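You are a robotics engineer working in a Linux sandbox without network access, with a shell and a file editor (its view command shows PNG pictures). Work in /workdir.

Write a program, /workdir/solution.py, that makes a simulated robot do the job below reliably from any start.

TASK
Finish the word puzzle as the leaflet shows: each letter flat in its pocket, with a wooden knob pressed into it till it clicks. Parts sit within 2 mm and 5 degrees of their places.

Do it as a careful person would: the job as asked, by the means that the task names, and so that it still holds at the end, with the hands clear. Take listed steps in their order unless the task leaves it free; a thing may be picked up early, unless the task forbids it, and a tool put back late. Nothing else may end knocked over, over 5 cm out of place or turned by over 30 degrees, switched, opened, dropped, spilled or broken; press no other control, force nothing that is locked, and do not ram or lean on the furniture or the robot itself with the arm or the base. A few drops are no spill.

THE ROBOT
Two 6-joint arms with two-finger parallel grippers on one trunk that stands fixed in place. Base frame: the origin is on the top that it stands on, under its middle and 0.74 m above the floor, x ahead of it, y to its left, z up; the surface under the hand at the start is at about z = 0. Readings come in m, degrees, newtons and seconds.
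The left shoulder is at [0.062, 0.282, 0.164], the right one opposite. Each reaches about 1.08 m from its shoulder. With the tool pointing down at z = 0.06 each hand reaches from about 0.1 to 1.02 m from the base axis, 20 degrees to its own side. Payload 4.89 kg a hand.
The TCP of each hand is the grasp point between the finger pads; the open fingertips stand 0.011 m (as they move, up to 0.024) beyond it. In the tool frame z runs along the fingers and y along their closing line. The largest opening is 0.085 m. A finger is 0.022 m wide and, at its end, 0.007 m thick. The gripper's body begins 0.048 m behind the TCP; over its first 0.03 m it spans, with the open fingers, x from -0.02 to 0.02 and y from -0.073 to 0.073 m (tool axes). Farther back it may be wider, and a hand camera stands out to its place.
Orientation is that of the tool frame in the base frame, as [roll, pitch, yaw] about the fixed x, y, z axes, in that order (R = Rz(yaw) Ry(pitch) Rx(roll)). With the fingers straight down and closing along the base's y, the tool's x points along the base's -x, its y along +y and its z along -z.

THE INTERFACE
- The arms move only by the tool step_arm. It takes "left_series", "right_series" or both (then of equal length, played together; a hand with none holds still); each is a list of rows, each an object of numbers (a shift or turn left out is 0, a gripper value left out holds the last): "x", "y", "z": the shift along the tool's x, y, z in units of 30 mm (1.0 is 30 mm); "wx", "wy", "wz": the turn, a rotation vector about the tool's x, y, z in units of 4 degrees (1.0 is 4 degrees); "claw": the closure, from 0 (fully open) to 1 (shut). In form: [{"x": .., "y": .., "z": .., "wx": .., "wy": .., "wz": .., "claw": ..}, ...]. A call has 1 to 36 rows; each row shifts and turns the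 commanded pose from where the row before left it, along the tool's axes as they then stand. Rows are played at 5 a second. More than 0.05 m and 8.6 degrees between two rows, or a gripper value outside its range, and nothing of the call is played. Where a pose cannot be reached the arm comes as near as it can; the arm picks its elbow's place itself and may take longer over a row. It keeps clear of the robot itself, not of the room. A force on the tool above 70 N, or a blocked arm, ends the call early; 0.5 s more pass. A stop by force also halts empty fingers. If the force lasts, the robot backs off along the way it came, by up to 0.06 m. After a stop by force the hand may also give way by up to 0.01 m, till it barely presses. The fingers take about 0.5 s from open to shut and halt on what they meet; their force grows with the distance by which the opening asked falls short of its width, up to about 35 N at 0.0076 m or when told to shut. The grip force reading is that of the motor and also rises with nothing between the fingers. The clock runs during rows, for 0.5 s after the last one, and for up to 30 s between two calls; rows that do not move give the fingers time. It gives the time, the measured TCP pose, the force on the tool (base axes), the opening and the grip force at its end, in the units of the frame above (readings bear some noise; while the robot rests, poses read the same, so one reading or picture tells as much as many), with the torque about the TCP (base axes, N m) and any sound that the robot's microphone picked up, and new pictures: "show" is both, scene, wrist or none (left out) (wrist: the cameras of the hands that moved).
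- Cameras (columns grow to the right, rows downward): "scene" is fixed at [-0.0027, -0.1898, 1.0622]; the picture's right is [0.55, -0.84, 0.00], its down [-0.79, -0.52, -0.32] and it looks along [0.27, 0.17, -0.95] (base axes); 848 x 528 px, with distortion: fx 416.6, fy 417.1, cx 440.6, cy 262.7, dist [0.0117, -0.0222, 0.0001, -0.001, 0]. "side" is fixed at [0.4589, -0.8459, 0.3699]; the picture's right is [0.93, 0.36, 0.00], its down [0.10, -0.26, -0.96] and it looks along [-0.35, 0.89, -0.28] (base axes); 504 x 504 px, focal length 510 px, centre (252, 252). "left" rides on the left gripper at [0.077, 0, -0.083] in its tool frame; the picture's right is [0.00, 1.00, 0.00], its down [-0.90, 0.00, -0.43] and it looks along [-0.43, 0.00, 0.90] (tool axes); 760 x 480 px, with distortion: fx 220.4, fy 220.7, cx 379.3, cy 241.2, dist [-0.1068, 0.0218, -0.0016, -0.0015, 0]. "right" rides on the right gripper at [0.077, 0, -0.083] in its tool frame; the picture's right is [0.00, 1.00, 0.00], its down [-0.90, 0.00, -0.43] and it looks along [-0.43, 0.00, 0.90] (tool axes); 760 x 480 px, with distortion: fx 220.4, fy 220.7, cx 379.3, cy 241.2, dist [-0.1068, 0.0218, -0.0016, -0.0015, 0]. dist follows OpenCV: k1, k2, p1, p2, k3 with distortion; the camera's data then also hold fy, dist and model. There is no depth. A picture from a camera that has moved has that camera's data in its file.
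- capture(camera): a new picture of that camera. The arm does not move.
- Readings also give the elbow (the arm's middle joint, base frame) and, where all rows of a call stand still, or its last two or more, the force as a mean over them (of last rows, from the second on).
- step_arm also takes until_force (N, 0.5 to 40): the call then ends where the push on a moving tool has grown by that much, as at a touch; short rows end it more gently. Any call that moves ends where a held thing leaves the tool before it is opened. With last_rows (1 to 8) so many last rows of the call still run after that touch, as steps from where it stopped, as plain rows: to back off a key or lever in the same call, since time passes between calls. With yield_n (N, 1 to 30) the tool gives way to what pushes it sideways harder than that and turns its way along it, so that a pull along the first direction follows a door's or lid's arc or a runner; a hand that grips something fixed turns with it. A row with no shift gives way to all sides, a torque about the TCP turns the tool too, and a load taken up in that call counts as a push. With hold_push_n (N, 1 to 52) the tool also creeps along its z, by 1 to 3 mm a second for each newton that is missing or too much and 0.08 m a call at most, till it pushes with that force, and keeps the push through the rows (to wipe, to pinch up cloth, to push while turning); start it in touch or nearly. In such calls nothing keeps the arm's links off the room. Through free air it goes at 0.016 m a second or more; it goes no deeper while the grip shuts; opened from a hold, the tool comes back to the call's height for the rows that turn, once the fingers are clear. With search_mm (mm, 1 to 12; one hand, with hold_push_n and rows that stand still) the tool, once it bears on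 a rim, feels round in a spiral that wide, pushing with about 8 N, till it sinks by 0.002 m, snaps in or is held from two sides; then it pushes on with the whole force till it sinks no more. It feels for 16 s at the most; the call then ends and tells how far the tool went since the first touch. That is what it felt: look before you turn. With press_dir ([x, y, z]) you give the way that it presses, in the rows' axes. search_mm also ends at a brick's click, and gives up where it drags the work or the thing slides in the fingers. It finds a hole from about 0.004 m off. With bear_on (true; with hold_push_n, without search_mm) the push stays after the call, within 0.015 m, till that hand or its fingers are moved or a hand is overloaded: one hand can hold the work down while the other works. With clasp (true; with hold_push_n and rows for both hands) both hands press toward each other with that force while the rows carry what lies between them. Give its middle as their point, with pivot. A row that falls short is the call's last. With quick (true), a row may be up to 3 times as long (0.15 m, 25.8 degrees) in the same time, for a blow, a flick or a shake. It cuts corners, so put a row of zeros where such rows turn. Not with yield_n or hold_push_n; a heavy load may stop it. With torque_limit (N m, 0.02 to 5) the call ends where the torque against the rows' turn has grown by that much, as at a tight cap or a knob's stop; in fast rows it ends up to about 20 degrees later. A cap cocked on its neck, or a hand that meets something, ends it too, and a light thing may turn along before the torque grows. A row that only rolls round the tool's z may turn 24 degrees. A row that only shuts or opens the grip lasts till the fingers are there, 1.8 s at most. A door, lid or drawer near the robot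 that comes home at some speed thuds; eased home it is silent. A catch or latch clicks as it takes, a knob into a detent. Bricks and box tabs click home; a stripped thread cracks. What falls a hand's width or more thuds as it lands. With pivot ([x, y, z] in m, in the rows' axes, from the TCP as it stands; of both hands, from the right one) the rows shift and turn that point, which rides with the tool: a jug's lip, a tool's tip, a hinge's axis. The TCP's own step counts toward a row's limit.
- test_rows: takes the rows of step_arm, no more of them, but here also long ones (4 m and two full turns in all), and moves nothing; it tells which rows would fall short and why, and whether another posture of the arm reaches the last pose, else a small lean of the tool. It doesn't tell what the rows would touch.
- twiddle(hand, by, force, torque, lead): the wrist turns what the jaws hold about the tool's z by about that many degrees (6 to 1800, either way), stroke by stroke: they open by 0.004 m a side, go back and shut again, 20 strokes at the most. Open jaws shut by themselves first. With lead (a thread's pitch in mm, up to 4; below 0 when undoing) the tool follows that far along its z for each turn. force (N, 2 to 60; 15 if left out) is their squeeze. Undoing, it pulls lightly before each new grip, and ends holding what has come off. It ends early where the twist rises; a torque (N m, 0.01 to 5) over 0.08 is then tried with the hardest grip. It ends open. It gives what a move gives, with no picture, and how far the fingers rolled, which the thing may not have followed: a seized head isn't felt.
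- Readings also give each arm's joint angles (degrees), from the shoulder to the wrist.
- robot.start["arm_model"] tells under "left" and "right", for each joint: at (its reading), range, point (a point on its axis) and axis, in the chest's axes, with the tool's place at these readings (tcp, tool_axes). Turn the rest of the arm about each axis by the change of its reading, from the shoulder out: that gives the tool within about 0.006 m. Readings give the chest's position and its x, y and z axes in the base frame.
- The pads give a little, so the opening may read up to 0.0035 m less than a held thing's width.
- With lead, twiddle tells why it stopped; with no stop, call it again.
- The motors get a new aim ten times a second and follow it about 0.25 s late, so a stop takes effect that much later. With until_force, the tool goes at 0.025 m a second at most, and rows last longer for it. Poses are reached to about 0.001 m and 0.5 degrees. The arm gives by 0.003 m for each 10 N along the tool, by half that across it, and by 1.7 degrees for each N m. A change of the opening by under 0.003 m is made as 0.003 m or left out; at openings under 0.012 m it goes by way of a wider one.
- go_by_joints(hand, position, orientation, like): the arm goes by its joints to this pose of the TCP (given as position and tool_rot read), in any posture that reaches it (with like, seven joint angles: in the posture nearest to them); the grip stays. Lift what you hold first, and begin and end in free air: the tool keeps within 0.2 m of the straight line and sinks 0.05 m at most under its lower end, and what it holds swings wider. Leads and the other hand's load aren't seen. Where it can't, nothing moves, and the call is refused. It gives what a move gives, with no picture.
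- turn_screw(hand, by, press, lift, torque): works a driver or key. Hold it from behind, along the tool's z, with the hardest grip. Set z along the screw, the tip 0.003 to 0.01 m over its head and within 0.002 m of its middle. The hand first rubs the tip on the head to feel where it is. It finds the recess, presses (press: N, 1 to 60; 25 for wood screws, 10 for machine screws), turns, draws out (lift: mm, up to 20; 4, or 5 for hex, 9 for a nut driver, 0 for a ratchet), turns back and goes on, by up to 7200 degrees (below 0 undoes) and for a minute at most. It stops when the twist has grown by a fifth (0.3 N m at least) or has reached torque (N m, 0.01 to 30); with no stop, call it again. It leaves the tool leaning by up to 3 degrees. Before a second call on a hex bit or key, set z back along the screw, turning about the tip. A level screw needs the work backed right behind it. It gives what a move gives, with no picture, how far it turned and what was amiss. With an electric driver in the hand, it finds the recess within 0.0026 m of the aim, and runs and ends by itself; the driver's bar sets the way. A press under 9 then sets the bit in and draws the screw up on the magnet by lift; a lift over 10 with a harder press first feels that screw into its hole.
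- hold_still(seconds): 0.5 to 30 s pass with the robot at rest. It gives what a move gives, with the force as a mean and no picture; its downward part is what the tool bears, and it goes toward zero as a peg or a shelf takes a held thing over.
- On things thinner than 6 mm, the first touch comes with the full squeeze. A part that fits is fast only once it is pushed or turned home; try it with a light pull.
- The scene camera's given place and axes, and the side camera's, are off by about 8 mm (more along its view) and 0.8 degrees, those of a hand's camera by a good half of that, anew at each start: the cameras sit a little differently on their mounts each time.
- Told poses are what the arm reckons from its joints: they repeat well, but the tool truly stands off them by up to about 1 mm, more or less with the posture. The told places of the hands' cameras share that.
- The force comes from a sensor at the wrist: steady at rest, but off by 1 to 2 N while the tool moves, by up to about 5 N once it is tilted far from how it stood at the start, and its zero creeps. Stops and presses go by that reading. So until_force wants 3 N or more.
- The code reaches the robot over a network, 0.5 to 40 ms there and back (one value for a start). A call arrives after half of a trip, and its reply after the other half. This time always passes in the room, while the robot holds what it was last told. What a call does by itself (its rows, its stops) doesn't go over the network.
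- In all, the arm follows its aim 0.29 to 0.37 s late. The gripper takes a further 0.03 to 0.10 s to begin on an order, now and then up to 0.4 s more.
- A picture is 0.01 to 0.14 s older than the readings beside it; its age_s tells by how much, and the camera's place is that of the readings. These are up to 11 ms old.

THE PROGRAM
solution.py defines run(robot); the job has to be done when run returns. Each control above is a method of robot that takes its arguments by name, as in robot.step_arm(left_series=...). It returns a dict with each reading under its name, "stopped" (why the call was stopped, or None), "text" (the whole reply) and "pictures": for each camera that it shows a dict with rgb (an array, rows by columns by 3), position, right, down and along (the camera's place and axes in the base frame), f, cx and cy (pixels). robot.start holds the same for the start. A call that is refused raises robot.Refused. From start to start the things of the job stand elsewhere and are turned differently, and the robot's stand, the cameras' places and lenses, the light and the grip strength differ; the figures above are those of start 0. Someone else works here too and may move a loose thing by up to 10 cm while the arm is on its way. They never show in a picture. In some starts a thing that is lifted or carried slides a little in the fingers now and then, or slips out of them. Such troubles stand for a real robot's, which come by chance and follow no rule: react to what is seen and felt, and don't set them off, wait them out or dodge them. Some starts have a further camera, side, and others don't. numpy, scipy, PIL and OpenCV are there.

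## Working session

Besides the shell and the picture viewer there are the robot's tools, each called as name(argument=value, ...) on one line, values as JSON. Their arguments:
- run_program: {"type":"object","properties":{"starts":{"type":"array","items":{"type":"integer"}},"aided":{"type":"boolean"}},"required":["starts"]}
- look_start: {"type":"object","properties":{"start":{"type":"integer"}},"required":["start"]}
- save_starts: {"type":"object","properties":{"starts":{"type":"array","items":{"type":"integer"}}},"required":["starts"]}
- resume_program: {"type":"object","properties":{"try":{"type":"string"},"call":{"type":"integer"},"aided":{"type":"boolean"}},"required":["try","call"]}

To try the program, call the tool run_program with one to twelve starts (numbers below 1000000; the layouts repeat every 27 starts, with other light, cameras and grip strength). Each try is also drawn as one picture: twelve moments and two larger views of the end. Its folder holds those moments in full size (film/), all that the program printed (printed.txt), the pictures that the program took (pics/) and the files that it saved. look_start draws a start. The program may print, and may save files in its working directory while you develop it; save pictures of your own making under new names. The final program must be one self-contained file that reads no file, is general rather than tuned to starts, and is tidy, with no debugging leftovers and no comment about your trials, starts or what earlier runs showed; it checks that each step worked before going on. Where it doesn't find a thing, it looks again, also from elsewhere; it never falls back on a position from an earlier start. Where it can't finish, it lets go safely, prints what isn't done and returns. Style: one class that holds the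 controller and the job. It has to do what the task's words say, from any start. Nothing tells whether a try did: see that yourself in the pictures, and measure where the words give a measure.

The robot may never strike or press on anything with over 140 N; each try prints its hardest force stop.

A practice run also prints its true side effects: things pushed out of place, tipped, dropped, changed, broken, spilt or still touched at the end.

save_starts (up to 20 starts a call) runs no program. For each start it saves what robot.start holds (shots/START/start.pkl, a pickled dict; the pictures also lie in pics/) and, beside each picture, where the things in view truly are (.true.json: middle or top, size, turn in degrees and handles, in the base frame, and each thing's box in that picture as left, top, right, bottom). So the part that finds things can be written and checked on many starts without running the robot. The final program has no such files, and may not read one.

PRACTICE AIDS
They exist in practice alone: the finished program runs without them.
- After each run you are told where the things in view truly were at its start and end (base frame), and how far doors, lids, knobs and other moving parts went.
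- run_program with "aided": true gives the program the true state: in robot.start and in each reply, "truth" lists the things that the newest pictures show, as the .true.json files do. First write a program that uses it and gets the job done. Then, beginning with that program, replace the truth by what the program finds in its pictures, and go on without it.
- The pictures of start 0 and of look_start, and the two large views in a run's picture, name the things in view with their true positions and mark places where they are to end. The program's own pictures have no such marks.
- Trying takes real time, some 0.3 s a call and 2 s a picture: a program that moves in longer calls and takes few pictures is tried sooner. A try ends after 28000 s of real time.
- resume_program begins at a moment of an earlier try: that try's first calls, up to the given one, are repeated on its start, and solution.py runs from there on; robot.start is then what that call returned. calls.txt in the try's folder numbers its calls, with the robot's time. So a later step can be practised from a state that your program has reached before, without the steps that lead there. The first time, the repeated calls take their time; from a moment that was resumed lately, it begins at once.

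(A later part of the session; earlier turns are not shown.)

View /workdir/v/a.png

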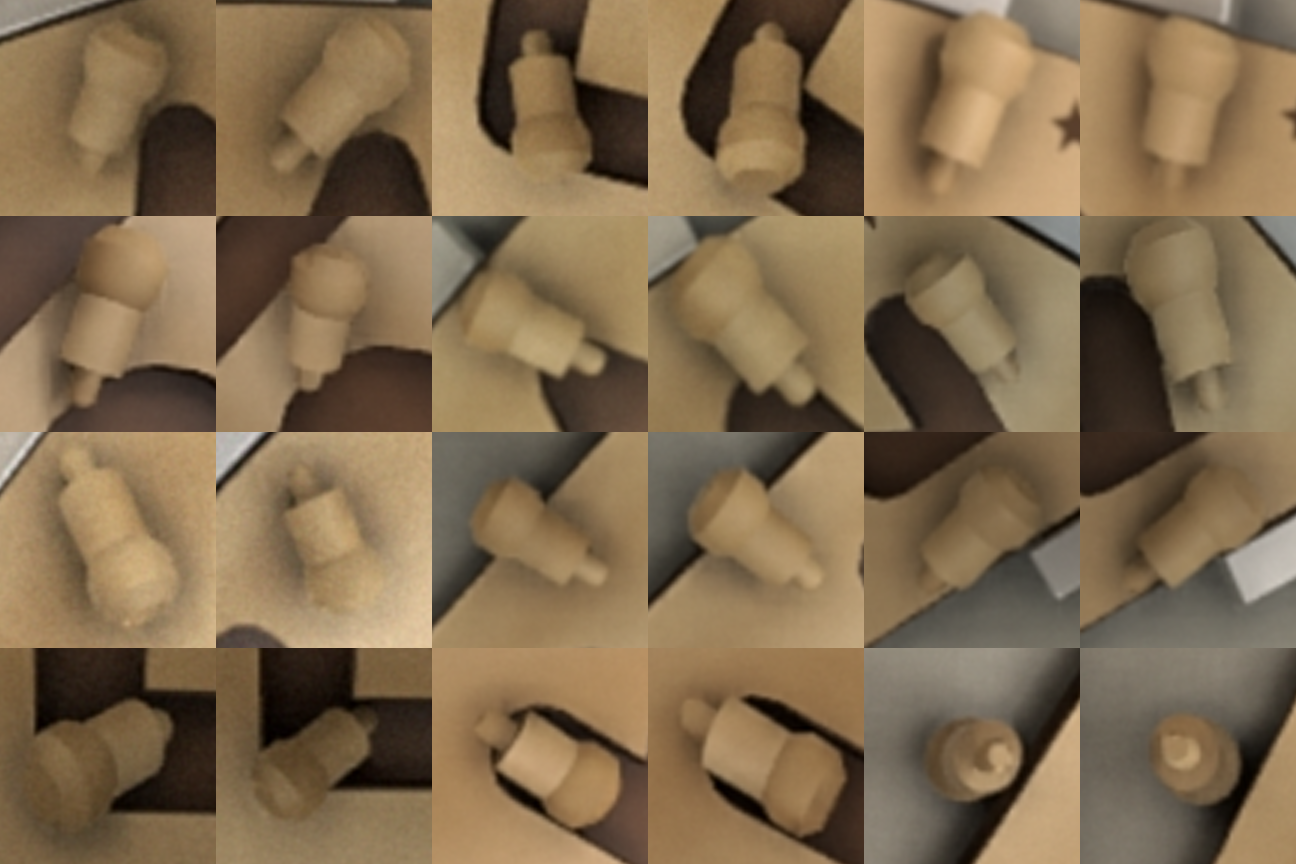

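```bash
cd /workdir && wc -l src/* && cat mk.sh && cat src/a_geom.py src/b_shapes.py
```

```text
  290 src/a_geom.py
  176 src/b_shapes.py
  246 src/c_camera.py
  131 src/d_find.py
  114 src/d_grips.py
   51 src/dev_collect.py
   22 src/dev_collect2.py
   81 src/dev_log.py
  199 src/e_motion.py
  451 src/f_job.py
 1761 total
#!/bin/bash
cd /workdir && python build.py a_geom b_shapes c_camera d_find d_grips e_motion f_job "$@" && python -c "import solution"
"""Finishes the PLAY word puzzle: each letter into its pocket, then a knob into it, as the leaflet orders."""
import itertools
from types import SimpleNamespace as Record

import cv2
import numpy as np
from scipy.spatial.transform import Rotation

MM = 1e-3
UP = np.array([0.0, 0.0, 1.0])


def altered(record, **changes):
    return Record(**{**vars(record), **changes})


# ---------------------------------------------------------------- geometry (m, degrees; poses are 4 x 4)

def length(v):
    return np.linalg.norm(v, axis=-1)


def unit(v):
    return v / (length(v)[..., None] + 1e-12)


def dot(a, b):
    return np.sum(a * b, axis=-1)


def vec(*parts):
    return np.stack(np.broadcast_arrays(*parts), axis=-1).astype(float)


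def grid(*axes):
    return vec(*np.meshgrid(*axes, indexing="ij")).reshape(-1, len(axes))


def wrap(angle):
    return (angle + 180.0) % 360.0 - 180.0


def heading(azimuth, dip=0.0):
    """Unit vector of an azimuth and a dip below the horizontal."""
    a, d = np.radians(azimuth), np.radians(dip)
    return vec(np.cos(a) * np.cos(d), np.sin(a) * np.cos(d), -np.sin(d))


def azimuth_of(v):
    return np.degrees(np.arctan2(v[..., 1], v[..., 0]))


def frame(origin, azimuth=0.0, dip=0.0):
    """Pose whose x has that azimuth and dip, and whose y is level."""
    return from_axes(origin, heading(azimuth, dip), heading(azimuth, dip - 90.0))


def tool_frame(origin, azimuth, lean=0.0):
    """Tool pose with the camera toward an azimuth; a positive lean points the fingers that way too."""
    return from_axes(origin, heading(azimuth, -lean), heading(azimuth, 90.0 - lean))


def from_axes(origin, x, z):
    origin, x, z = np.broadcast_arrays(origin, x, z)
    pose = np.zeros(x.shape[:-1] + (4, 4))
    pose[..., :3, :] = np.stack([x, np.cross(z, x), z, origin], -1)
    pose[..., 3, 3] = 1.0
    return pose


def from_twist(twist):
    """Pose of a shift and a rotation vector."""
    turn = Rotation.from_rotvec(twist[3:], degrees=True).as_matrix()
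    return from_axes(twist[:3], turn[:, 0], turn[:, 2])


def to_twist(pose):
    return np.r_[place(pose), Rotation.from_matrix(pose[:3, :3]).as_rotvec(degrees=True)]


def place(pose):
    return pose[..., :3, 3]


def yaw(pose):
    return azimuth_of(pose[..., :3, 0])


def dip_of(pose):
    return -np.degrees(np.arcsin(np.clip(pose[..., 2, 0], -1, 1)))


def shifted(pose, shift):
    return frame(shift) @ pose


def carried(pose, points):
    """Points (n, 3) given in a pose's own axes, in the axes that the pose is given in."""
    return points @ np.swapaxes(pose[..., :3, :3], -1, -2) + place(pose)[..., None, :]


inverse = np.linalg.inv


def segment_gap(a0, a1, b0, b1):
    """Least distance between the segments a0-a1 and b0-b1."""
    u, v, w = a1 - a0, b1 - b0, a0 - b0
    uu, vv, uv, uw, vw = dot(u, u) + 1e-12, dot(v, v) + 1e-12, dot(u, v), dot(u, w), dot(v, w)
    s = np.clip((uv * vw - vv * uw) / (uu * vv - uv * uv + 1e-14), 0, 1)
    t = np.clip((uv * s + vw) / vv, 0, 1)
    s = np.clip((uv * t - uw) / uu, 0, 1)
    return length(w + s[..., None] * u - t[..., None] * v)


def sample(image, pixels, method=cv2.INTER_LINEAR):
    """An image's values at pixels (..., 2), given as (column, row)."""
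    flat = np.float32(pixels).reshape(-1, 2)
    rows = np.resize(flat, (len(flat) // 256 + 1, 256, 2))
    values = cv2.remap(image, rows, None, method, borderMode=cv2.BORDER_REPLICATE)
    return values.reshape(-1, *image.shape[2:])[:len(flat)].reshape(pixels.shape[:-1] + image.shape[2:])


def signed_distance(mask):
    """By how many pixels each pixel lies outside a mask."""
    return cv2.distanceTransform(1 - mask, cv2.DIST_L2, 5) - cv2.distanceTransform(mask, cv2.DIST_L2, 5)


def outline_gap(shape, points):
    """How far outside a flat shape's outline points lie, given in its own axes."""
    return sample(shape.distance, points[..., 1::-1] / MM + len(shape.distance) // 2)


def solid(pose, half, rounding=0.0, shape=None):
    """A box of those half sizes, grown by a rounding; with a shape, only what lies within its outline."""
    return Record(pose=pose, half=np.array(half, float), rounding=rounding, shape=shape)


def solid_gap(points, solids, reach=0.05):
    """Distance of points (..., 3) from the nearest solid, negative inside; exact up to the reach."""
    flat = points.reshape(-1, 3)
    gap = np.full(len(flat), reach)
    for body in solids:
        local = (flat - place(body.pose)) @ body.pose[:3, :3]
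        out = np.abs(local) - body.half
        near = np.flatnonzero(np.maximum(np.maximum(out[:, 0], out[:, 1]), out[:, 2]) < body.rounding + reach)
        out = out[near] if body.shape is None else vec(outline_gap(body.shape, local[near]), out[near, 2])
        gap[near] = np.minimum(gap[near], length(np.maximum(out, 0)) + np.minimum(out.max(-1), 0) - body.rounding)
    return gap.reshape(points.shape[:-1])


def ground(points, solids, inset=0.0):
    """Height of the table, or of the flat things on it, under points."""
    height = np.zeros(points.shape[:-1])
    for body in solids:
        if body.shape is not None:
            over = outline_gap(body.shape, carried(inverse(body.pose), points)) < -inset
            height = np.maximum(height, over * (place(body.pose)[2] + body.half[2]))
    return height


# ---------------------------------------------------------------- the robot

MIRROR = {"right": np.array([1.0, 1.0, 1.0]), "left": np.array([1.0, -1.0, 1.0])}
OTHER = {"right": "left", "left": "right"}
SHOULDER = np.array([0.06, -0.42, 0.164])
JOINT_LOW = np.array([-167.0, -92.0, 10.0, -62.0, 14.0, -171.0])
JOINT_HIGH = np.array([167.0, 109.0, 156.0, 269.0, 166.0, 171.0])
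DRAWN_IN = np.array([0.0, -35.0, 100.0, 65.0, 90.0, 0.0])
PARKED = np.array([-165.0, -10.0, 90.0, 80.0, 90.0, 0.0])
FULL_OPENING = 0.0852
PAD_HALF_WIDTH = 0.011
CAMERA = np.array([0.077, 0.0, -0.083])
# The camera mast's foot, plate and pole, and the arms' flared feet, as capsules: both ends and a radius.
STAND = np.array([[-0.015, 0, 0, -0.015, 0, 0.05, 0.05],
                  [-0.11, 0.014, 0.11, 0.054, 0.014, 0.11, 0.014], [-0.11, -0.014, 0.11, 0.054, -0.014, 0.11, 0.014],
                  [-0.02, 0, 0.11, -0.2, 0, 1.05, 0.03],
                  [0.06, 0.42, -0.02, 0.06, 0.42, 0.01, 0.083], [0.06, -0.42, -0.02, 0.06, -0.42, 0.01, 0.083]])
STAND = Record(a=STAND[:, :3], b=STAND[:, 3:6], radius=STAND[:, 6])
JOINT_COST = np.array([0.02, 0.02, 0.02, 0.01, 0.01, 0.01])
HOVER = 0.05
TABLE = solid(frame(-UP), [2.0, 2.0, 1.0])
TRAVEL_FLOOR = solid(frame(-UP), [2.0, 2.0, 1.043])
UNSURVEYED = solid(frame(vec(0.7, 0, 0)), [0.3, 1.0, 0.28])


def fingertip(opening):
    """How far the fingertips stand beyond the TCP."""
    return np.sqrt(0.0575 ** 2 - (opening / 2 - 0.0055) ** 2) - 0.033


def arm_chain(hand, q):
    """Points and directions along an arm for joint angles q (..., 6), in the base frame."""
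    _, q2, q3, q4, q5, q6 = np.moveaxis(np.radians(q), -1, 0)[..., None]
    out, side = heading(q[..., 0]), heading(q[..., 0] + 90.0)
    upper = np.sin(q2) * out + np.cos(q2) * UP
    fore = np.sin(q2 + q3) * out + np.cos(q2 + q3) * UP
    link = np.cos(q2 + q3 - q4) * out - np.sin(q2 + q3 - q4) * UP
    z = np.cross(side, link) * np.sin(q5) + side * np.cos(q5)
    x = -link * np.cos(q6) - np.cross(z, link) * np.sin(q6)
    elbow = SHOULDER + 0.425 * upper
    wrist = elbow + 0.392 * fore
    tcp = wrist + 0.134 * side + 0.1 * link + 0.242 * z
    m = MIRROR[hand]
    return Record(shoulder=SHOULDER * m + 0 * out, elbow=elbow * m, wrist=wrist * m, side=side * m, upper=upper * m,
                  link=link * m, tool=from_axes(tcp * m, x * m, z * m))


def joints_for(hand, tool):
    """Joint angles (..., 6) for tool poses, with the elbow up; NaN where out of reach or range."""
    m = MIRROR[hand]
    x, z = tool[..., :3, 0] * m, tool[..., :3, 2] * m
    w = place(tool) * m - 0.242 * z - SHOULDER
    with np.errstate(invalid="ignore", divide="ignore"):
        q1 = azimuth_of(w) - np.degrees(np.arcsin(0.134 / np.hypot(w[..., 0], w[..., 1])))
        out, side = heading(q1), heading(q1 + 90.0)
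        link = unit(np.cross(z, side))
        w = w - 0.1 * link
        reach, rise = dot(w, out), w[..., 2]
        q3 = np.arccos((reach ** 2 + rise ** 2 - 0.425 ** 2 - 0.392 ** 2) / (2 * 0.425 * 0.392))
        q2 = np.arctan2(reach, rise) - np.arctan2(0.392 * np.sin(q3), 0.425 + 0.392 * np.cos(q3))
        q4 = q2 + q3 - np.arctan2(-link[..., 2], dot(link, out))
        q6 = np.arctan2(-dot(x, np.cross(z, link)), -dot(x, link))
        q = np.degrees(vec(np.radians(q1), q2, q3, q4, np.arccos(dot(z, side)), q6))
        q[..., 3] = wrap(q[..., 3] - 104.0) + 104.0
        return np.where(np.all((q >= JOINT_LOW) & (q <= JOINT_HIGH), -1, keepdims=True), q, np.nan)


def arm_capsules(hand, q, opening):
    """An arm as capsules: foot, shoulder, upper arm, elbow, forearm, two wrist links, then the hand's parts."""
    c = arm_chain(hand, q)
    bend = c.wrist + 0.134 * c.side
    half = opening / 2

    def tool(*point):
        return carried(c.tool, vec(*point)[..., None, :])[..., 0, :]

    parts = [(c.shoulder - 0.12 * UP, c.shoulder + 0.019 * UP, 0.062),
             (c.shoulder + 0.038 * c.side, c.shoulder + 0.158 * c.side, 0.06),
             (c.shoulder + 0.138 * c.side, c.shoulder + 0.138 * c.side + 0.4 * c.upper, 0.05),
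             (c.elbow + 0.027 * c.side, c.elbow + 0.147 * c.side, 0.055),
             (c.elbow + 0.007 * c.side, c.wrist + 0.007 * c.side, 0.038),
             (c.wrist - 0.013 * c.side, c.wrist + 0.127 * c.side, 0.04),
             (bend - 0.01 * c.link, bend + 0.11 * c.link, 0.04),
             (tool(0, 0, -0.262), tool(0, 0, -0.1), 0.04),
             (tool(0.082, -0.006, -0.094), tool(0.082, 0.006, -0.094), 0.024),
             (tool(-0.04, 0, -0.11), tool(-0.04, 0, -0.083), 0.016),
             (tool(0, -0.036 - 0.4 * half, -0.062), tool(0, 0.036 + 0.4 * half, -0.062), 0.021),
             (tool(0, -0.02 - 0.7 * half, -0.045), tool(0, -0.004 - half, -0.015), 0.016),
             (tool(0, 0.02 + 0.7 * half, -0.045), tool(0, 0.004 + half, -0.015), 0.016)]
    return Record(a=np.stack([a for a, _, _ in parts], -2), b=np.stack([b for _, b, _ in parts], -2),
                  radius=np.array([radius for _, _, radius in parts]), tool=c.tool)


def capsule_gap(one, some, other, others):
    """Least gap between some capsules of one body and some of another."""
    gaps = segment_gap(one.a[..., some, None, :], one.b[..., some, None, :],
                       other.a[..., None, others, :], other.b[..., None, others, :])
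    return (gaps - one.radius[some, None] - other.radius[others]).min((-1, -2))


def finger_points(opening):
    """Points over the inner and outer faces of both fingers, in the tool's axes."""
    x, back, outer, side = grid(np.linspace(-1, 1, 5) * PAD_HALF_WIDTH, np.array([0, 5, 11, 19, 30]) * MM,
                                [0, 1], [-1, 1]).T
    opening = np.asarray(opening)[..., None]
    return vec(x, side * (opening / 2 + outer * (0.0072 + 0.15 * back)), fingertip(opening) - back)


def clearance(hand, q, opening, solids, other_q=PARKED):
    """Room to spare for an arm in the postures q (n, 6); negative where it comes too near to anything."""
    arm, other = arm_capsules(hand, q, opening), arm_capsules(OTHER[hand], other_q, FULL_OPENING)
    balls = np.linspace(arm.a[:, 4:11], arm.b[:, 4:11], 5, axis=2)
    return np.min([capsule_gap(arm, np.s_[5:], arm, np.s_[:3]) - 0.036,
                   capsule_gap(arm, np.s_[8:], arm, np.s_[3:5]) - 0.02,
                   capsule_gap(arm, np.s_[2:], other, np.s_[:]) - 0.036,
                   capsule_gap(arm, np.s_[4:], STAND, np.s_[:]) - 0.007,
                   (solid_gap(balls, solids + [TABLE]) - arm.radius[4:11, None]).min((1, 2)) - 0.005,
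                   solid_gap(carried(arm.tool, finger_points(opening)) + MM * UP, solids).min(1) - 1.2 * MM], 0)


def room(hand, tools, opening, solids, lifts=(0.0, 0.012, HOVER)):
    """The least clearance on the way straight down to tool poses (n, 4, 4); negative too where out of reach."""
    spare, opening = np.ones(len(tools)), np.broadcast_to(opening, len(tools))
    for lift in lifts:
        q = joints_for(hand, shifted(tools, lift * UP))
        spare[np.isnan(q[:, 0])] = -1.0
        free = spare > 0
        if free.any():
            spare[free] = np.minimum(spare[free], clearance(hand, q[free], opening[free], solids))
    return spare


# ---------------------------------------------------------------- the puzzle's parts

WORD = "PLAY"
LETTER_THICKNESS = 11 * MM
STROKE_RADIUS = 7.75 * MM
HOLE_RADIUS = 2.85 * MM
POCKET_RADIUS = 8.75 * MM
POCKET_FLOOR = 5 * MM
BOARD_TOP = 11.2 * MM
BOARD_HALF = np.array([0.145, 0.055])
BLOCK_HALF = np.array([0.095, 0.022, 0.0086])
BOX_HALVES = np.array([[0.065, 0.095, 0.0275], [0.075, 0.1, 0.05]])
LEAFLET_HALF = np.array([0.152, 0.21, 0.04])
LEAFLET_SLOPE = 60.0
BOWL = np.radians(np.linspace(90, -90, 13))
STROKES = {"P": [[(0, -24.75), (0, 24.75), *vec(12.7 + 17.1 * np.cos(BOWL), 7.9 + 16.85 * np.sin(BOWL)), (0, -9)]],
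           "L": [[(0, 24.75), (0, -24.75), (27.7, -24.75)]],
           "A": [[(-20.85, -24.75), (0, 24.75), (20.85, -24.75)], [(-16.3, -14), (16.3, -14)]],
           "Y": [[(-17.85, 24.75), (0, -2.2), (17.85, 24.75)], [(0, -2.2), (0, -24.75)]]}
STROKES = {name: [np.array(line) * MM for line in lines] for name, lines in STROKES.items()}
POCKET = {name: frame(vec(x * MM, 0, POCKET_FLOOR)) for name, x in zip(WORD, (-112.9, -48.85, 32.15, 96.1))}
HOLE = {name: vec(0, y * MM, LETTER_THICKNESS) for name, y in zip(WORD, (-5.9, -8.0, 14.1, -0.15))}

# A knob's origin is the middle of its head and its x points to the peg: (x, radius) of head, neck and peg.
KNOB_PROFILE = [np.array(rings) * MM for rings in (
    [(-5.35, 4.7), (-3.3, 6.95), (-1.3, 7.8), (2, 7.9), (3.5, 7.4), (5.5, 6.4)],
    [(5.5, 6.28), (17.4, 6.25)], [(17.4, 3.2), (22, 3.05), (23.7, 1.8)])]
HEAD_RADIUS = 7.5 * MM
PEG_TIP = 23 * MM
PEG_ROOT = 17.2 * MM
HEAD_TOP = 5 * MM
LYING_DIP = 7.0
KNOB_RINGS = [np.concatenate([vec(x, *(r * heading(np.arange(0, 360, 15))[:, :2].T)) for x, r in rings])
              for rings in KNOB_PROFILE]
KNOB_POINTS = np.concatenate([vec(x, *(r * heading(np.arange(0, 360, 30))[:, :2].T)) for x, r in np.array(
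    [(-5, 4.4), (-3, 6.7), (-1, 7.4), (2, 7.4), (5, 6), (9, 5.8), (13, 5.8), (17, 5.7), (20, 2.7), (23, 2.2)]) * MM])


def stroke_outline(lines, radius, filled=False):
    """Closed outlines (n, 3) round strokes: anticlockwise outside, clockwise in holes."""
    pixel, middle = 0.1 * MM, np.array([1600, 700])
    canvas = np.zeros(2 * middle[::-1], np.uint8)
    cv2.polylines(canvas, [np.round(line / pixel + middle).astype(np.int32) for line in lines], False, 1)
    body = cv2.distanceTransform(1 - canvas, cv2.DIST_L2, cv2.DIST_MASK_PRECISE) <= radius / pixel + 0.5
    loops = cv2.findContours(body.astype(np.uint8), cv2.RETR_EXTERNAL if filled else cv2.RETR_LIST,
                             cv2.CHAIN_APPROX_NONE)[0]
    return [vec(*((loop[::-15, 0] - middle) * pixel).T, 0) for loop in loops]


def slab_outline(half, corner):
    return stroke_outline([np.array([[1, 1], [-1, 1], [-1, -1], [1, -1], [1, 1]]) * (half - corner)], corner, True)


def stencil(loops, angle, step, margin=0.0):
    """Outlines, turned by an angle and filled, as a grid of that step."""
    size = 2 * int((max(length(loop).max() for loop in loops) + margin) / step) + 5
    canvas = np.zeros((4 * size, 4 * size), np.float32)
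    cv2.fillPoly(canvas, [np.round(carried(frame(0.0 * UP, angle), loop)[:, 1::-1] * 4 / step + 2 * size - 0.5)
                          .astype(np.int32) for loop in loops], 1)
    return cv2.resize(canvas, (size, size), interpolation=cv2.INTER_AREA)


def flat_shape(colour, loops, top, wall=0.0, edged=np.s_[:]):
    """A flat thing: the outlines of its top face, its height, and how far its colour goes down its walls.

    Only the edged outlines are looked for in pictures.
    """
    inside = (cv2.resize(stencil(loops, 0, MM, 0.06), None, fx=3, fy=3) > 0.5).astype(np.uint8)
    return Record(colour=colour, loops=loops, top=top, wall=wall, points=np.concatenate(loops[edged]),
                  along=np.concatenate([unit(np.roll(loop, -1, 0) - np.roll(loop, 1, 0)) for loop in loops[edged]]),
                  distance=signed_distance(inside)[1::3, 1::3] * MM / 3)


def board_shape():
    pockets = [stroke_outline(STROKES[name], POCKET_RADIUS, True)[0][::-1] + place(POCKET[name]) * [1, 1, 0]
               for name in WORD]
    stars = [(corner + 3.3 * heading(np.arange(0, 360, 30))) * MM for corner in grid([-134, 134], [-43, 43], [0])]
    return flat_shape("wood", slab_outline(BOARD_HALF, 12.5 * MM) + pockets + stars, BOARD_TOP, edged=np.s_[:-4])


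def letter_shape(name):
    hole = HOLE[name] * [1, 1, 0] + HOLE_RADIUS * heading(np.arange(360, 0, -30))
    return flat_shape(name, stroke_outline(STROKES[name], STROKE_RADIUS) + [hole], LETTER_THICKNESS)


SHAPES = {name: letter_shape(name) for name in WORD}
SHAPES["knob"] = Record(colour="wood", loops=None)
SHAPES["block"] = flat_shape("brown", slab_outline(BLOCK_HALF[:2], 4 * MM), 2 * BLOCK_HALF[2], 2 * BLOCK_HALF[2])
SHAPES["board"] = board_shape()
SHAPES["base"] = flat_shape("wood", slab_outline(BOARD_HALF, 12.5 * MM), POCKET_FLOOR)
SHAPES["stops"] = flat_shape("grey", [slab_outline(np.array(half) * MM, MM)[0] + vec(*middle, 0) * side * MM for side in (-1, 1)
                                      for middle, half in (((0, 62), (35, 6)), ((152, 0), (6, 25)))], 9 * MM)


def flat_solid(name, pose):
    shape = SHAPES[name]
    return solid(pose @ frame(shape.top / 2 * UP), [*np.abs(shape.points[:, :2]).max(0), shape.top / 2], shape=shape)


def knob_solids(pose):
    return [solid(pose @ frame(vec(x, 0, 0) * MM), vec(half, 0, 0) * MM, radius * MM)
            for x, half, radius in ((0.5, 0.5, 7.5), (9, 4, 6.2), (19, 2, 3))]


def part(name, pose, rank=1.0):
    """A thing on the table. Its rank is below 1 till it has been seen closely; it is fresh till a hand has worked."""
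    return Record(name=name, pose=pose, rank=rank, fresh=False, seated=False)


def solids_of(thing):
    return knob_solids(thing.pose) if thing.name == "knob" else [flat_solid(thing.name, thing.pose)]


def points_of(name):
    """Points over a thing's surface, in its own axes."""
    if name == "knob":
        return KNOB_POINTS
    return (SHAPES[name].points[::2, None] + [0 * UP, SHAPES[name].top * UP]).reshape(-1, 3)


def middle(thing):
    return carried(thing.pose, points_of(thing.name)).mean(0)


def hole_of(letter):
    return carried(letter.pose, HOLE[letter.name][None])[0]


def stands_in(knob, letter):
    peg = carried(knob.pose, vec([PEG_TIP], 0, 0))[0]
    return dip_of(knob.pose) > 55 and length((peg - hole_of(letter))[:2]) < 4 * MM


def rested(pose, solids):
    """A lying knob, let down on what is under it."""
    poses = frame(place(pose) * [1, 1, 0], yaw(pose), np.arange(-38, 45, 3))
    points = carried(poses, KNOB_POINTS)
    lift = (ground(points, solids, 1.2 * MM) - points[..., 2]).max(1)
    best = np.argmin(lift + 6 * MM * poses[:, 2, 0])
    return shifted(poses[best], lift[best] * UP)


def contour(shape, pose, eye):
    """Points on a thing's contour as seen from an eye, and the outward normals square to the lines of sight."""
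    eye = carried(inverse(pose), eye[None])[0]
    if shape.loops is None:
        points, along = knob_contour(eye)
    else:
        facing = dot(np.cross(shape.along, UP), eye - shape.points) > 0
        points, along = shape.points + (shape.top - shape.wall * facing)[:, None] * UP, shape.along
    return carried(pose, points), unit(np.cross(along, eye - points)) @ pose[:3, :3].T


def knob_contour(eye):
    """Points and tangents round the hulls of head, neck and peg, without those that another of them covers."""
    sight = frame(eye, azimuth_of(eye), -np.degrees(np.arcsin(unit(eye)[2])))

    def flattened(points):
        local = (points - eye) @ sight[:3, :3]
        return (local[:, 1:] * length(eye) / MM / -local[:, :1]).astype(np.float32)

    corners = [rings[cv2.convexHull(flattened(rings), returnPoints=False)[:, 0]] for rings in KNOB_RINGS]
    points, along = [], []
    for hull in corners:
        loop = np.r_[hull, hull[:1]]
        run = np.r_[0, np.cumsum(length(np.diff(flattened(loop), axis=0)))]
        marks = vec(*(np.interp(np.arange(0, run[-1], 1.2), run, column) for column in loop.T))
        free = np.ones(len(marks), bool)
        for other in (flattened(other) for other in corners if other is not hull):
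            edges, offsets = np.roll(other, -1, 0) - other, flattened(marks)[:, None] - other
            free &= (dot(offsets[..., ::-1] * [1, -1], unit(edges)) < -0.3).any(1)
        points.append(marks[free])
        along.append(unit(np.roll(marks, -1, 0) - np.roll(marks, 1, 0))[free])
    return np.concatenate(points), np.concatenate(along)
```

```bash
cd /workdir && cat src/c_camera.py src/d_find.py
```

```text
# ---------------------------------------------------------------- pictures

# Log ratios red/green and green/blue against the table top; then where the likeness ramps up and down, as shares
# of that colour: from grey toward it, beyond it, and aside from it.
COLOURS = {"P": ((1.05, -0.08), (0.3, 0.65), (2.0, 3.0), (0.25, 0.45)),
           "L": ((0.17, 1.1), (0.4, 0.7), (2.0, 3.0), (0.15, 0.3)),
           "A": ((-0.58, 0.63), (0.25, 0.65), (2.0, 3.0), (0.3, 0.55)),
           "Y": ((-0.37, -0.65), (0.25, 0.65), (2.0, 3.0), (0.3, 0.55)),
           "wood": ((0.14, 0.21), (0.25, 0.62), (1.7, 2.2), (0.28, 0.52)),
           "brown": ((0.28, 0.2), (0.3, 0.7), (1.6, 2.0), (0.25, 0.45))}
BALL = unit(np.delete(grid([-1, 0, 1], [-1, 0, 1], [-1, 0, 1]), 13, 0))


def ramp(value, start, end):
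    return np.clip((value - start) / (end - start), 0, 1)


def make_view(picture, camera):
    """A picture with its camera's data, and a mask of where it is open to the table."""
    red, green, blue = cv2.split(cv2.GaussianBlur(np.log(picture["rgb"].astype(np.float32) + 4), (0, 0), 0.7))
    return Record(told=from_axes(np.array(picture["position"]), unit(picture["right"]), unit(picture["along"])),
                  focal=np.array([picture["f"], picture.get("fy", picture["f"])]), camera=camera, layers={},
                  centre=np.array([picture["cx"], picture["cy"]]), distortion=picture.get("dist", np.zeros(5)),
                  tint=np.dstack([red - green, green - blue]), light=(red + green + blue) / 3,
                  open=np.pad(np.ones_like(red)[2:-2, 2:-2], 2), backdrop=np.full_like(red, 99))


def cover(view, pieces):
    """A view without what convex pieces, each given by its corners, hide in it."""
    mask, eye = np.ones_like(view.open), eye_pose(view)
    for piece in pieces:
        ahead = piece[unit(piece - place(eye)) @ eye[:3, 2] > 0.3]
        if len(ahead) > 2:
            cv2.fillConvexPoly(mask, cv2.convexHull(project(view, ahead).astype(np.int32)), 0)
    return altered(view, open=view.open * cv2.erode(mask, np.ones((5, 5))))


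def with_backdrop(view, board, flats):
    """A view that knows by how many pixels each of its pixels lies outside the bare wood of the board."""
    def outlines(name, pose, level):
        return [np.int32(8 * project(view, carried(pose, loop + level * SHAPES[name].top * UP))) for loop in SHAPES[name].loops]

    wood = cv2.fillPoly(np.zeros(view.open.shape, np.uint8), outlines("board", board, 1.0), 1, shift=3)
    for flat, level in itertools.product(flats, (0.5, 0.75, 1.0)):
        cv2.fillPoly(wood, outlines(flat.name, flat.pose, level), 0, shift=3)
    return altered(view, backdrop=np.clip(signed_distance(wood), -99, 99))


def capsule_pieces(body, some):
    balls = np.linspace(body.a[some], body.b[some], 5, axis=1)[:, :, None] + body.radius[some, None, None, None] * BALL
    return list(np.concatenate([balls[:, :-1], balls[:, 1:]], 2).reshape(-1, 2 * len(BALL), 3))


def solid_pieces(body):
    corners = grid([0, 1], [0, 1], [-1, 2])
    return [carried(body.pose, (cell + corners * 2 / 3) * (body.half + body.rounding))
            for cell in grid([-1, -1 / 3, 1 / 3], [-1, -1 / 3, 1 / 3], [-1 / 3])]


def eye_pose(view):
    """Where the camera of a view stood: its told pose, corrected by its calibration."""
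    return view.told @ view.camera.correction


def project(view, points):
    """Pixel (column, row) of base-frame points; far outside the picture for those behind the camera."""
    pose = eye_pose(view)
    local = (points - place(pose)) @ pose[:3, :3]
    x, y = np.moveaxis(local[..., :2] / np.maximum(local[..., 2:], 1e-4), -1, 0)
    k1, k2, p1, p2, k3 = view.distortion
    rr = np.minimum(x * x + y * y, 100.0)
    gain = 1 + rr * (k1 + rr * (k2 + rr * k3))
    bent = vec(x * gain + 2 * p1 * x * y + p2 * (rr + 2 * x * x), y * gain + p1 * (rr + 2 * y * y) + 2 * p2 * x * y)
    return np.clip(bent * view.focal + view.centre, -1e4, 1e4).astype(np.float32)


def plane(centre, half, step):
    """A level grid (nx, ny, 3) about a point."""
    x, y = (np.arange(-round(size / step), round(size / step) + 1) * step for size in np.broadcast_to(half, 2))
    return centre + vec(x[:, None], y, 0)


def table_tint(views, points):
    """The commonest tint over points of the table: the white balance of a camera."""
    seen = [(view, project(view, points)) for view in views]
    tints = np.concatenate([sample(view.tint, pixels)[sample(view.open, pixels) > 0.9] for view, pixels in seen])
    tint = np.median(tints, 0)
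    for radius in (0.15, 0.1, 0.06):
        tint = np.median(tints[length(tints - tint) < radius], 0)
    return tint


def layers(view, colour):
    """How like a colour each pixel is, and an image that is higher on things of that colour than round them.

    Of a letter only the bright top face counts, without its walls and its hole.
    """
    if colour not in view.layers:
        (a, b), toward, beyond, aside = COLOURS[colour]
        share, off = cv2.split(cv2.transform(view.tint - view.camera.white.astype(np.float32),
                                             np.array([[a, b], [b, -a]]) / (a * a + b * b)))
        off = np.abs(cv2.GaussianBlur(off, (0, 0), 1.2))
        field = like = ramp(share, *toward) * (1 - ramp(share, *beyond)) * (1 - ramp(off, *aside))
        if colour in WORD:
            brightest = cv2.dilate(view.light - 3 * (like < 0.8), np.ones((9, 9)))
            field = like = like * ramp(view.light - brightest, -0.9, -0.3)
        if colour == "wood":
            field = ramp(share, *toward) * (1 - ramp(off, 0.8, 1.5)) + view.light
        view.layers[colour] = like, field - view.light * (colour == "brown")
    return view.layers[colour]


# ---------------------------------------------------------------- finding and fitting things

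SOFT_SLOPE = {"wood": 20.0}


def evidence(views, measure, points):
    """The mean over views of measure(view, pixels) on a level grid, the nearer and steeper views counting more."""
    total, weights = 0.0, 1e-6
    for view in views:
        pixels, sight = project(view, points), place(eye_pose(view)) - points
        weight = (sample(view.open, pixels) * (sight[..., 2] / dot(sight, sight)) ** 3)[..., None]
        total, weights = total + weight * measure(view, pixels), weights + weight
    return np.float32(total / weights)


def saturated_slope(values, step, soft):
    slope = np.dstack(np.gradient(cv2.GaussianBlur(values, (0, 0), 0.6), step))
    return slope / (length(slope)[..., None] + soft)


def peaks(scores, spacing, least, count):
    """Indices of the highest cells of a grid that top all those within a spacing."""
    window = np.ones((2 * int(spacing) + 1,) * 2)
    cells = np.argwhere((scores >= cv2.dilate(scores, window)) & (scores > least))
    return sorted(map(tuple, cells), key=lambda cell: -scores[cell])[:count]


def edges(view, shape, pose, reach):
    """For the contour points that a view shows: how far out the nearest edge lies, and how clear it is.

    The edges of the board's wood are not taken for a knob's, and against that wood a knob may be lighter or darker.
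    """
    eye = place(eye_pose(view))
    points, normals = contour(shape, pose, eye)
    pixel = length(points - eye) / view.focal[0]
    spacing = np.maximum(reach, 1.5 * pixel)[:, None] / 8
    steps = np.arange(-10, 11)
    across = points[:, None] + (spacing * steps)[..., None] * normals[:, None]
    pixels = project(view, across)
    profile = sample(layers(view, shape.colour)[1], pixels, cv2.INTER_CUBIC)
    slope = (profile[:, :-4] + profile[:, 1:-3] - profile[:, 3:-1] - profile[:, 4:]) / (6 * spacing)
    usable = np.ones(slope.shape, bool)
    if shape.loops is None:
        gap = sample(view.backdrop, pixels)
        inward, gap = (gap[:, :-4] - gap[:, 4:]) * pixel[:, None] > 1.2 * spacing, gap[:, 2:-2]
        usable = (np.abs(gap) > 3.3) | inward
        slope = cv2.GaussianBlur(slope * usable, (1, 5), 1.2)
        slope = np.where(gap < -3.3, np.abs(slope), slope * usable)
    slope, steps = np.maximum(slope, 0), steps[2:-2]
    clear = slope / (slope + SOFT_SLOPE.get(shape.colour, 60.0))
    peak = (clear * (1 - 0.3 * (steps / 8) ** 2)).argmax(1)
    near = slope ** 3 * (np.abs(steps - steps[peak, None]) <= np.maximum(1.3 * pixel[:, None] / spacing, 1))
    offset = dot(near, steps) / (near.sum(1) + 1e-9) * spacing[:, 0]
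    shown = (sample(view.open, pixels[:, 7:14]).min(1) > 0.9) & usable[:, 8]
    return Record(points=points[shown], normals=normals[shown], pixel=pixel[shown], offset=offset[shown],
                  clear=clear[np.arange(len(peak)), peak][shown], support=clear[shown, 6:11].max(1), share=shown.mean())


def lever(pose, points, normals):
    """How a twist in a pose's axes moves points along their normals."""
    return np.c_[normals @ pose[:3, :3], np.cross(points - place(pose), normals) @ pose[:3, :3] * np.radians(1)]


FLAT = np.array([0.03, 0.03, 1e-6, 1e-3, 1e-3, 20.0])
LOOSE = np.array([0.01, 0.01, 0.01, 1e-3, 20.0, 30.0])
RESTING = np.array([0.01, 0.01, 0.3 * MM, 1e-3, 1.0, 30.0])
ASKEW = np.array([0.01, 0.01, 0.01, 10.0, 10.0, 10.0])
NEAR_FLAT = np.array([2 * MM, 2 * MM, 1e-6, 1e-3, 1e-3, 2.0])
NEAR_LYING = np.array([0.7 * MM, 0.7 * MM, 0.05 * MM, 1e-3, 0.2, 3.0])
STANDING = np.array([2 * MM, MM, MM, 1e-3, 2.0, 2.0])
BOARD_PLAY = np.array([0.2 * MM, 0.2 * MM, 1e-6, 1e-3, 1e-3, 0.1])
HELD_LETTER = np.array([MM, MM, 0.1 * MM, 0.5, 0.5, 2.0])
HELD_KNOB = np.array([0.3 * MM, 0.3 * MM, 0.1 * MM, 1e-3, 0.5, 1.0])
MOUNTING = np.array([0.005, 0.005, 0.005, 0.6, 0.6, 0.6])


def fit(views, shape, pose, freedom, reaches=(4, 3, 2, 1.5, 1.5), calibrate=False):
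    """A pose moved onto the edges in the views, each of its six ways about as far as its freedom allows.

    With calibrate, the correction of the views' camera is fitted along with it.
    """
    camera, start = views[0].camera, pose
    spread = np.r_[freedom, MOUNTING if calibrate else np.full(6, 1e-9)]
    for reach in reaches:
        moved = np.r_[to_twist(inverse(start) @ pose), to_twist(camera.correction) * calibrate] / spread
        rows, offsets, weights, scales = [], [], [], []
        for view in views:
            seen = edges(view, shape, pose, reach * MM)
            rows.append(np.c_[lever(pose, seen.points, seen.normals), -lever(eye_pose(view), seen.points, seen.normals)])
            offsets.append(seen.offset)
            weights.append(seen.clear ** 2 / seen.pixel ** 2 * 2)
            scales.append(np.maximum(seen.pixel * 0.7, reach * MM / 4))
        rows, offsets, weights, scales = (np.concatenate(a) for a in (rows, offsets, weights, scales))
        rows, change = rows * spread, np.zeros(12)
        for _ in range(4):
            trust = weights / (1 + ((offsets - rows @ change) / (scales * 2)) ** 2) ** 2
            change = np.linalg.solve((rows.T * trust) @ rows + np.eye(12), (rows.T * trust) @ offsets - moved)
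        pose = pose @ from_twist(change[:6] * spread[:6])
        if calibrate:
            camera.correction = camera.correction @ from_twist(change[6:] * spread[6:])
    return pose


def agreement(views, shape, pose):
    """From 0 to 1, how well the views bear a pose out, the nearer ones counting more."""
    score, total = 0.0, 1e-9
    for view in views:
        seen = edges(view, shape, pose, 1.5 * MM)
        if seen.share > 0.18:
            inside = project(view, seen.points - seen.normals * 2.2 * MM)
            weight = seen.share / seen.pixel.mean() ** 3
            score += weight * (seen.support * sample(layers(view, shape.colour)[0], inside)).mean()
            total += weight
    return score / total


def find_flat(views, shape, centre, half, step, turn_step=10):
    """The likeliest (agreement, pose) of a flat thing that lies within a half size of a point."""
    def measure(view, pixels):
        like, field = (sample(layer, pixels) for layer in layers(view, shape.colour))
        return np.dstack([saturated_slope(field, step, 60.0), like])

    points, angles = plane(centre + shape.top * UP, half, step), np.arange(0, 360, turn_step)
    slope_x, slope_y, like = cv2.split(evidence(views, measure, points))
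    rim = sum(length(loop - np.roll(loop, 1, 0)).sum() for loop in shape.loops)
    image = (like - 1) / stencil(shape.loops, 0, step).sum()
    image -= (np.gradient(slope_x, axis=0) + np.gradient(slope_y, axis=1)) * step / rim
    scores = np.array([cv2.filter2D(image, -1, stencil(shape.loops, angle, step), borderType=cv2.BORDER_REPLICATE)
                       for angle in angles])
    poses = [fit(views, shape, frame(points[i, j] - shape.top * UP, angles[scores[:, i, j].argmax()]), FLAT)
             for i, j in peaks(scores.max(0), 6 * MM / step, -0.4, 3)]
    return best([(0.0, frame(centre))] + [(agreement(views, shape, pose), pose) for pose in poses])


def hand_pieces(opening):
    """Convex pieces, in the tool's axes, that cover what a hand's camera sees of that hand."""
    half, tip, across = opening / 2, fingertip(opening), [-0.0125, 0.0125]
    pad = grid([-PAD_HALF_WIDTH, PAD_HALF_WIDTH], [half, half + 0.008], [tip, tip - 0.038])
    link = np.r_[grid(across, [half, half + 0.032], [tip - 0.04]), grid([-0.02, 0.02], [0.004, 0.06 + 0.8 * half], [-0.085])]
    body = np.r_[grid([-0.02, 0.02], [-0.025, 0.025], [-0.052]), grid([-0.038, 0.038], [-0.04, 0.04], [-0.08])]
    return [body] + [piece * [1, side, 1] for piece in (pad, link) for side in (-1, 1)]


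def best(rated_poses):
    return max(rated_poses, key=lambda pair: pair[0])


def afloat(points, solids):
    """From 0 to 1, how far a thing with these points is from resting on the table or on flat things."""
    sunk = (ground(points, solids, 2 * MM) - points[:, 2]).max()
    return ramp(max(solid_gap(points, solids + [TABLE]).min(), sunk), 2 * MM, 7 * MM)


def find_part(views, thing, board, solids):
    """(agreement, pose) of a letter or the block near where it was: flat, in its pocket, on the board or propped up."""
    shape, floor = SHAPES[thing.name], middle(thing) * [1, 1, 0]
    by_board = thing.name in WORD and outline_gap(SHAPES["base"], carried(inverse(board), floor[None]))[0] < 0.05

    def rated(pose, doubt=0.0):
        return agreement(views, shape, pose) - doubt - afloat(carried(pose, points_of(thing.name)), solids), pose

    found = [rated(fit(views, shape, frame(place(thing.pose) * [1, 1, 0], yaw(thing.pose)), FLAT))]
    if by_board:
        found.append(rated(fit(views, shape, board @ POCKET[thing.name], NEAR_FLAT)))
    if best(found)[0] < 0.7:
        found += [rated(find_flat(views, shape, floor + level * UP, 0.13, 2.5 * MM)[1], 0.03)
                  for level in (0.0, BOARD_TOP)[:1 + by_board]]
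    if thing.name in WORD:
        found += [rated(fit(views, shape, pose, ASKEW, (6, 5, 4, 3, 2, 1.5)), 0.06) for _, pose in found]
    return best(found)


def knob_spots(views, solids, centre, half, step):
    """(strength, point) of the wood-coloured spots with edges that the board does not account for, best first."""
    def measure(view, pixels):
        like, field = (sample(layer, pixels) for layer in layers(view, "wood"))
        blur = np.maximum(step * view.focal[0] / length(points - place(eye_pose(view))), 1)
        apart = np.abs(sample(view.backdrop, pixels)) > 2.5 * blur
        edged = ramp(length(saturated_slope(field, step, 30.0)), 0.25, 0.75) * cv2.GaussianBlur(like, (0, 0), 1.0)
        return np.dstack([edged * apart, apart])

    points = plane(centre * [1, 1, 0], half, step)
    points[..., 2] = cv2.GaussianBlur(ground(points, solids, -2 * MM), (0, 0), 4 * MM / step) + 7 * MM
    edged, apart = cv2.split(cv2.GaussianBlur(evidence(views, measure, points), (0, 0), 5.5 * MM / step))
    strength = edged / (apart + 0.2)
    return [(strength[cell], points[cell]) for cell in peaks(strength, 9 * MM / step, 0.22, 10)]


def fit_knob(views, solids, spot):
    """(agreement, pose) of a knob at a spot: lying on what is under it, or else propped up or standing."""
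    shape = SHAPES["knob"]

    def rated(pose, doubt=0.0):
        return agreement(views, shape, pose) - doubt - 0.5 * afloat(carried(pose, KNOB_POINTS), solids), pose

    def lying(pose, reaches):
        return fit(views, shape, rested(pose, solids), RESTING, reaches)

    guesses = [lying(frame(spot - 7 * MM * heading(angle), angle), (6, 4, 3)) for angle in range(0, 360, 30)]
    guesses.sort(key=lambda pose: -rated(pose)[0])
    found = [rated(lying(lying(pose @ frame(vec(slide * MM, 0, 0)), (2, 2)), (1.5, 1.5)))
             for pose in guesses[:3] for slide in (-6, -3, 0, 3, 6)]
    found += [rated(fit(views, shape, pose, LOOSE), 0.06) for pose in guesses[:3]]
    floor = spot * [1, 1, 0] + ground(spot[None], solids) * UP
    found += [rated(fit(views, shape, frame(floor + height * UP, 0, dip), LOOSE), 0.1)
              for height, dip in ((5 * MM, -90), (19 * MM, 90))]
    return best(found)


def same_knob(pose, other):
    return solid_gap(carried(pose, vec([0, 7, 14], 0, 0) * MM), knob_solids(other)).min() < 0


def fit_standing_knob(views, letter):
    """(agreement, pose) of a knob that stands in a letter's hole, straight or cocked."""
    leans = [(0, 0, PEG_ROOT), (0, 0, PEG_TIP - 2 * MM), *grid(np.arange(0, 360, 60), [10, 20], [PEG_TIP - 2 * MM])]
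    guesses = [frame(hole_of(letter), azimuth, 90 - lean) @ frame(vec(-height, 0, 0)) for azimuth, lean, height in leans]
    poses = [fit(views, SHAPES["knob"], pose, STANDING, (3, 2, 1.5, 1.5)) for pose in guesses]
    return best([(agreement(views, SHAPES["knob"], pose), pose) for pose in poses])


def find_knobs(views, solids, centre, half):
    """Poses of the knobs within a half size of a point."""
    found = [fit_knob(views, solids, spot) for _, spot in knob_spots(views, solids, centre, half, 1.2 * MM)[:5]]
    poses = []
    for score, pose in sorted(found, key=lambda pair: -pair[0]):
        if score > 0.5 and not any(same_knob(pose, other) for other in poses):
            poses.append(pose)
    return poses


def find_tall(views, bands, centre, angles, count):
    """(score, pose) of tall things, known by level bands (height, outlines) in which all views show the same edges."""
    step, scores = 4 * MM, 0.0
    for height, loops in bands:
        points = plane(centre + height * UP, (0.55, 0.8), step)
        pixels = [project(view, points) for view in views]
        shown = np.array([sample(view.open, at) for view, at in zip(views, pixels)])
        slopes = shown[..., None] * [saturated_slope(sample(view.light, at), step, 6.0) for view, at in zip(views, pixels)]
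        shared = (dot(slopes.sum(0), slopes.sum(0)) - dot(slopes, slopes).sum(0)) / (shown.sum(0) ** 2 - shown.sum(0) + 2)
        stencils = [stencil(loops, angle, step) for angle in angles]
        scores = scores + np.array([cv2.filter2D(np.float32(shared), -1, band / band.sum() / len(bands),
                                                 borderType=cv2.BORDER_CONSTANT) for band in stencils])
    return [(scores[:, i, j].max(), frame(points[i, j] * [1, 1, 0], angles[scores[:, i, j].argmax()]))
            for i, j in peaks(scores.max(0), 0.2 / step, 0.0, count)]


def rectangle(half_x, half_y, x=0.0):
    return vec(x + half_x * np.array([1, -1, -1, 1]), half_y * np.array([1, 1, -1, -1]), 0)


def find_furniture(views, board):
    """Solids round the leaflet, which leans back behind the board, and the supply boxes to either side."""
    centre, slope = place(board) + [0.1, 0, 0], np.tan(np.radians(LEAFLET_SLOPE))
    bands = [(z, [rectangle(2.5 * MM, LEAFLET_HALF[1], z / slope)]) for z in np.arange(0.015, 0.25, 0.02)]
    solids = [solid(foot @ frame(0 * UP, 0, -LEAFLET_SLOPE) @ frame(LEAFLET_HALF * [1, 0, -1]), LEAFLET_HALF + [0, 0.015, 0],
                    5 * MM) for _, foot in find_tall(views, bands, centre, np.arange(-36, 37, 2), 1)]
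    for half in BOX_HALVES:
        rim = [rectangle(*half[:2] + 3 * MM), rectangle(*half[:2] - 3 * MM)]
        solids += [solid(shifted(foot, half[2] * UP), half, 8 * MM)
                   for score, foot in find_tall(views, [(2 * half[2], rim)], centre, np.arange(0, 180, 3), 6)
                   if score > 0.12 and abs(place(foot)[1] - centre[1]) > 0.38]
    return solids
```

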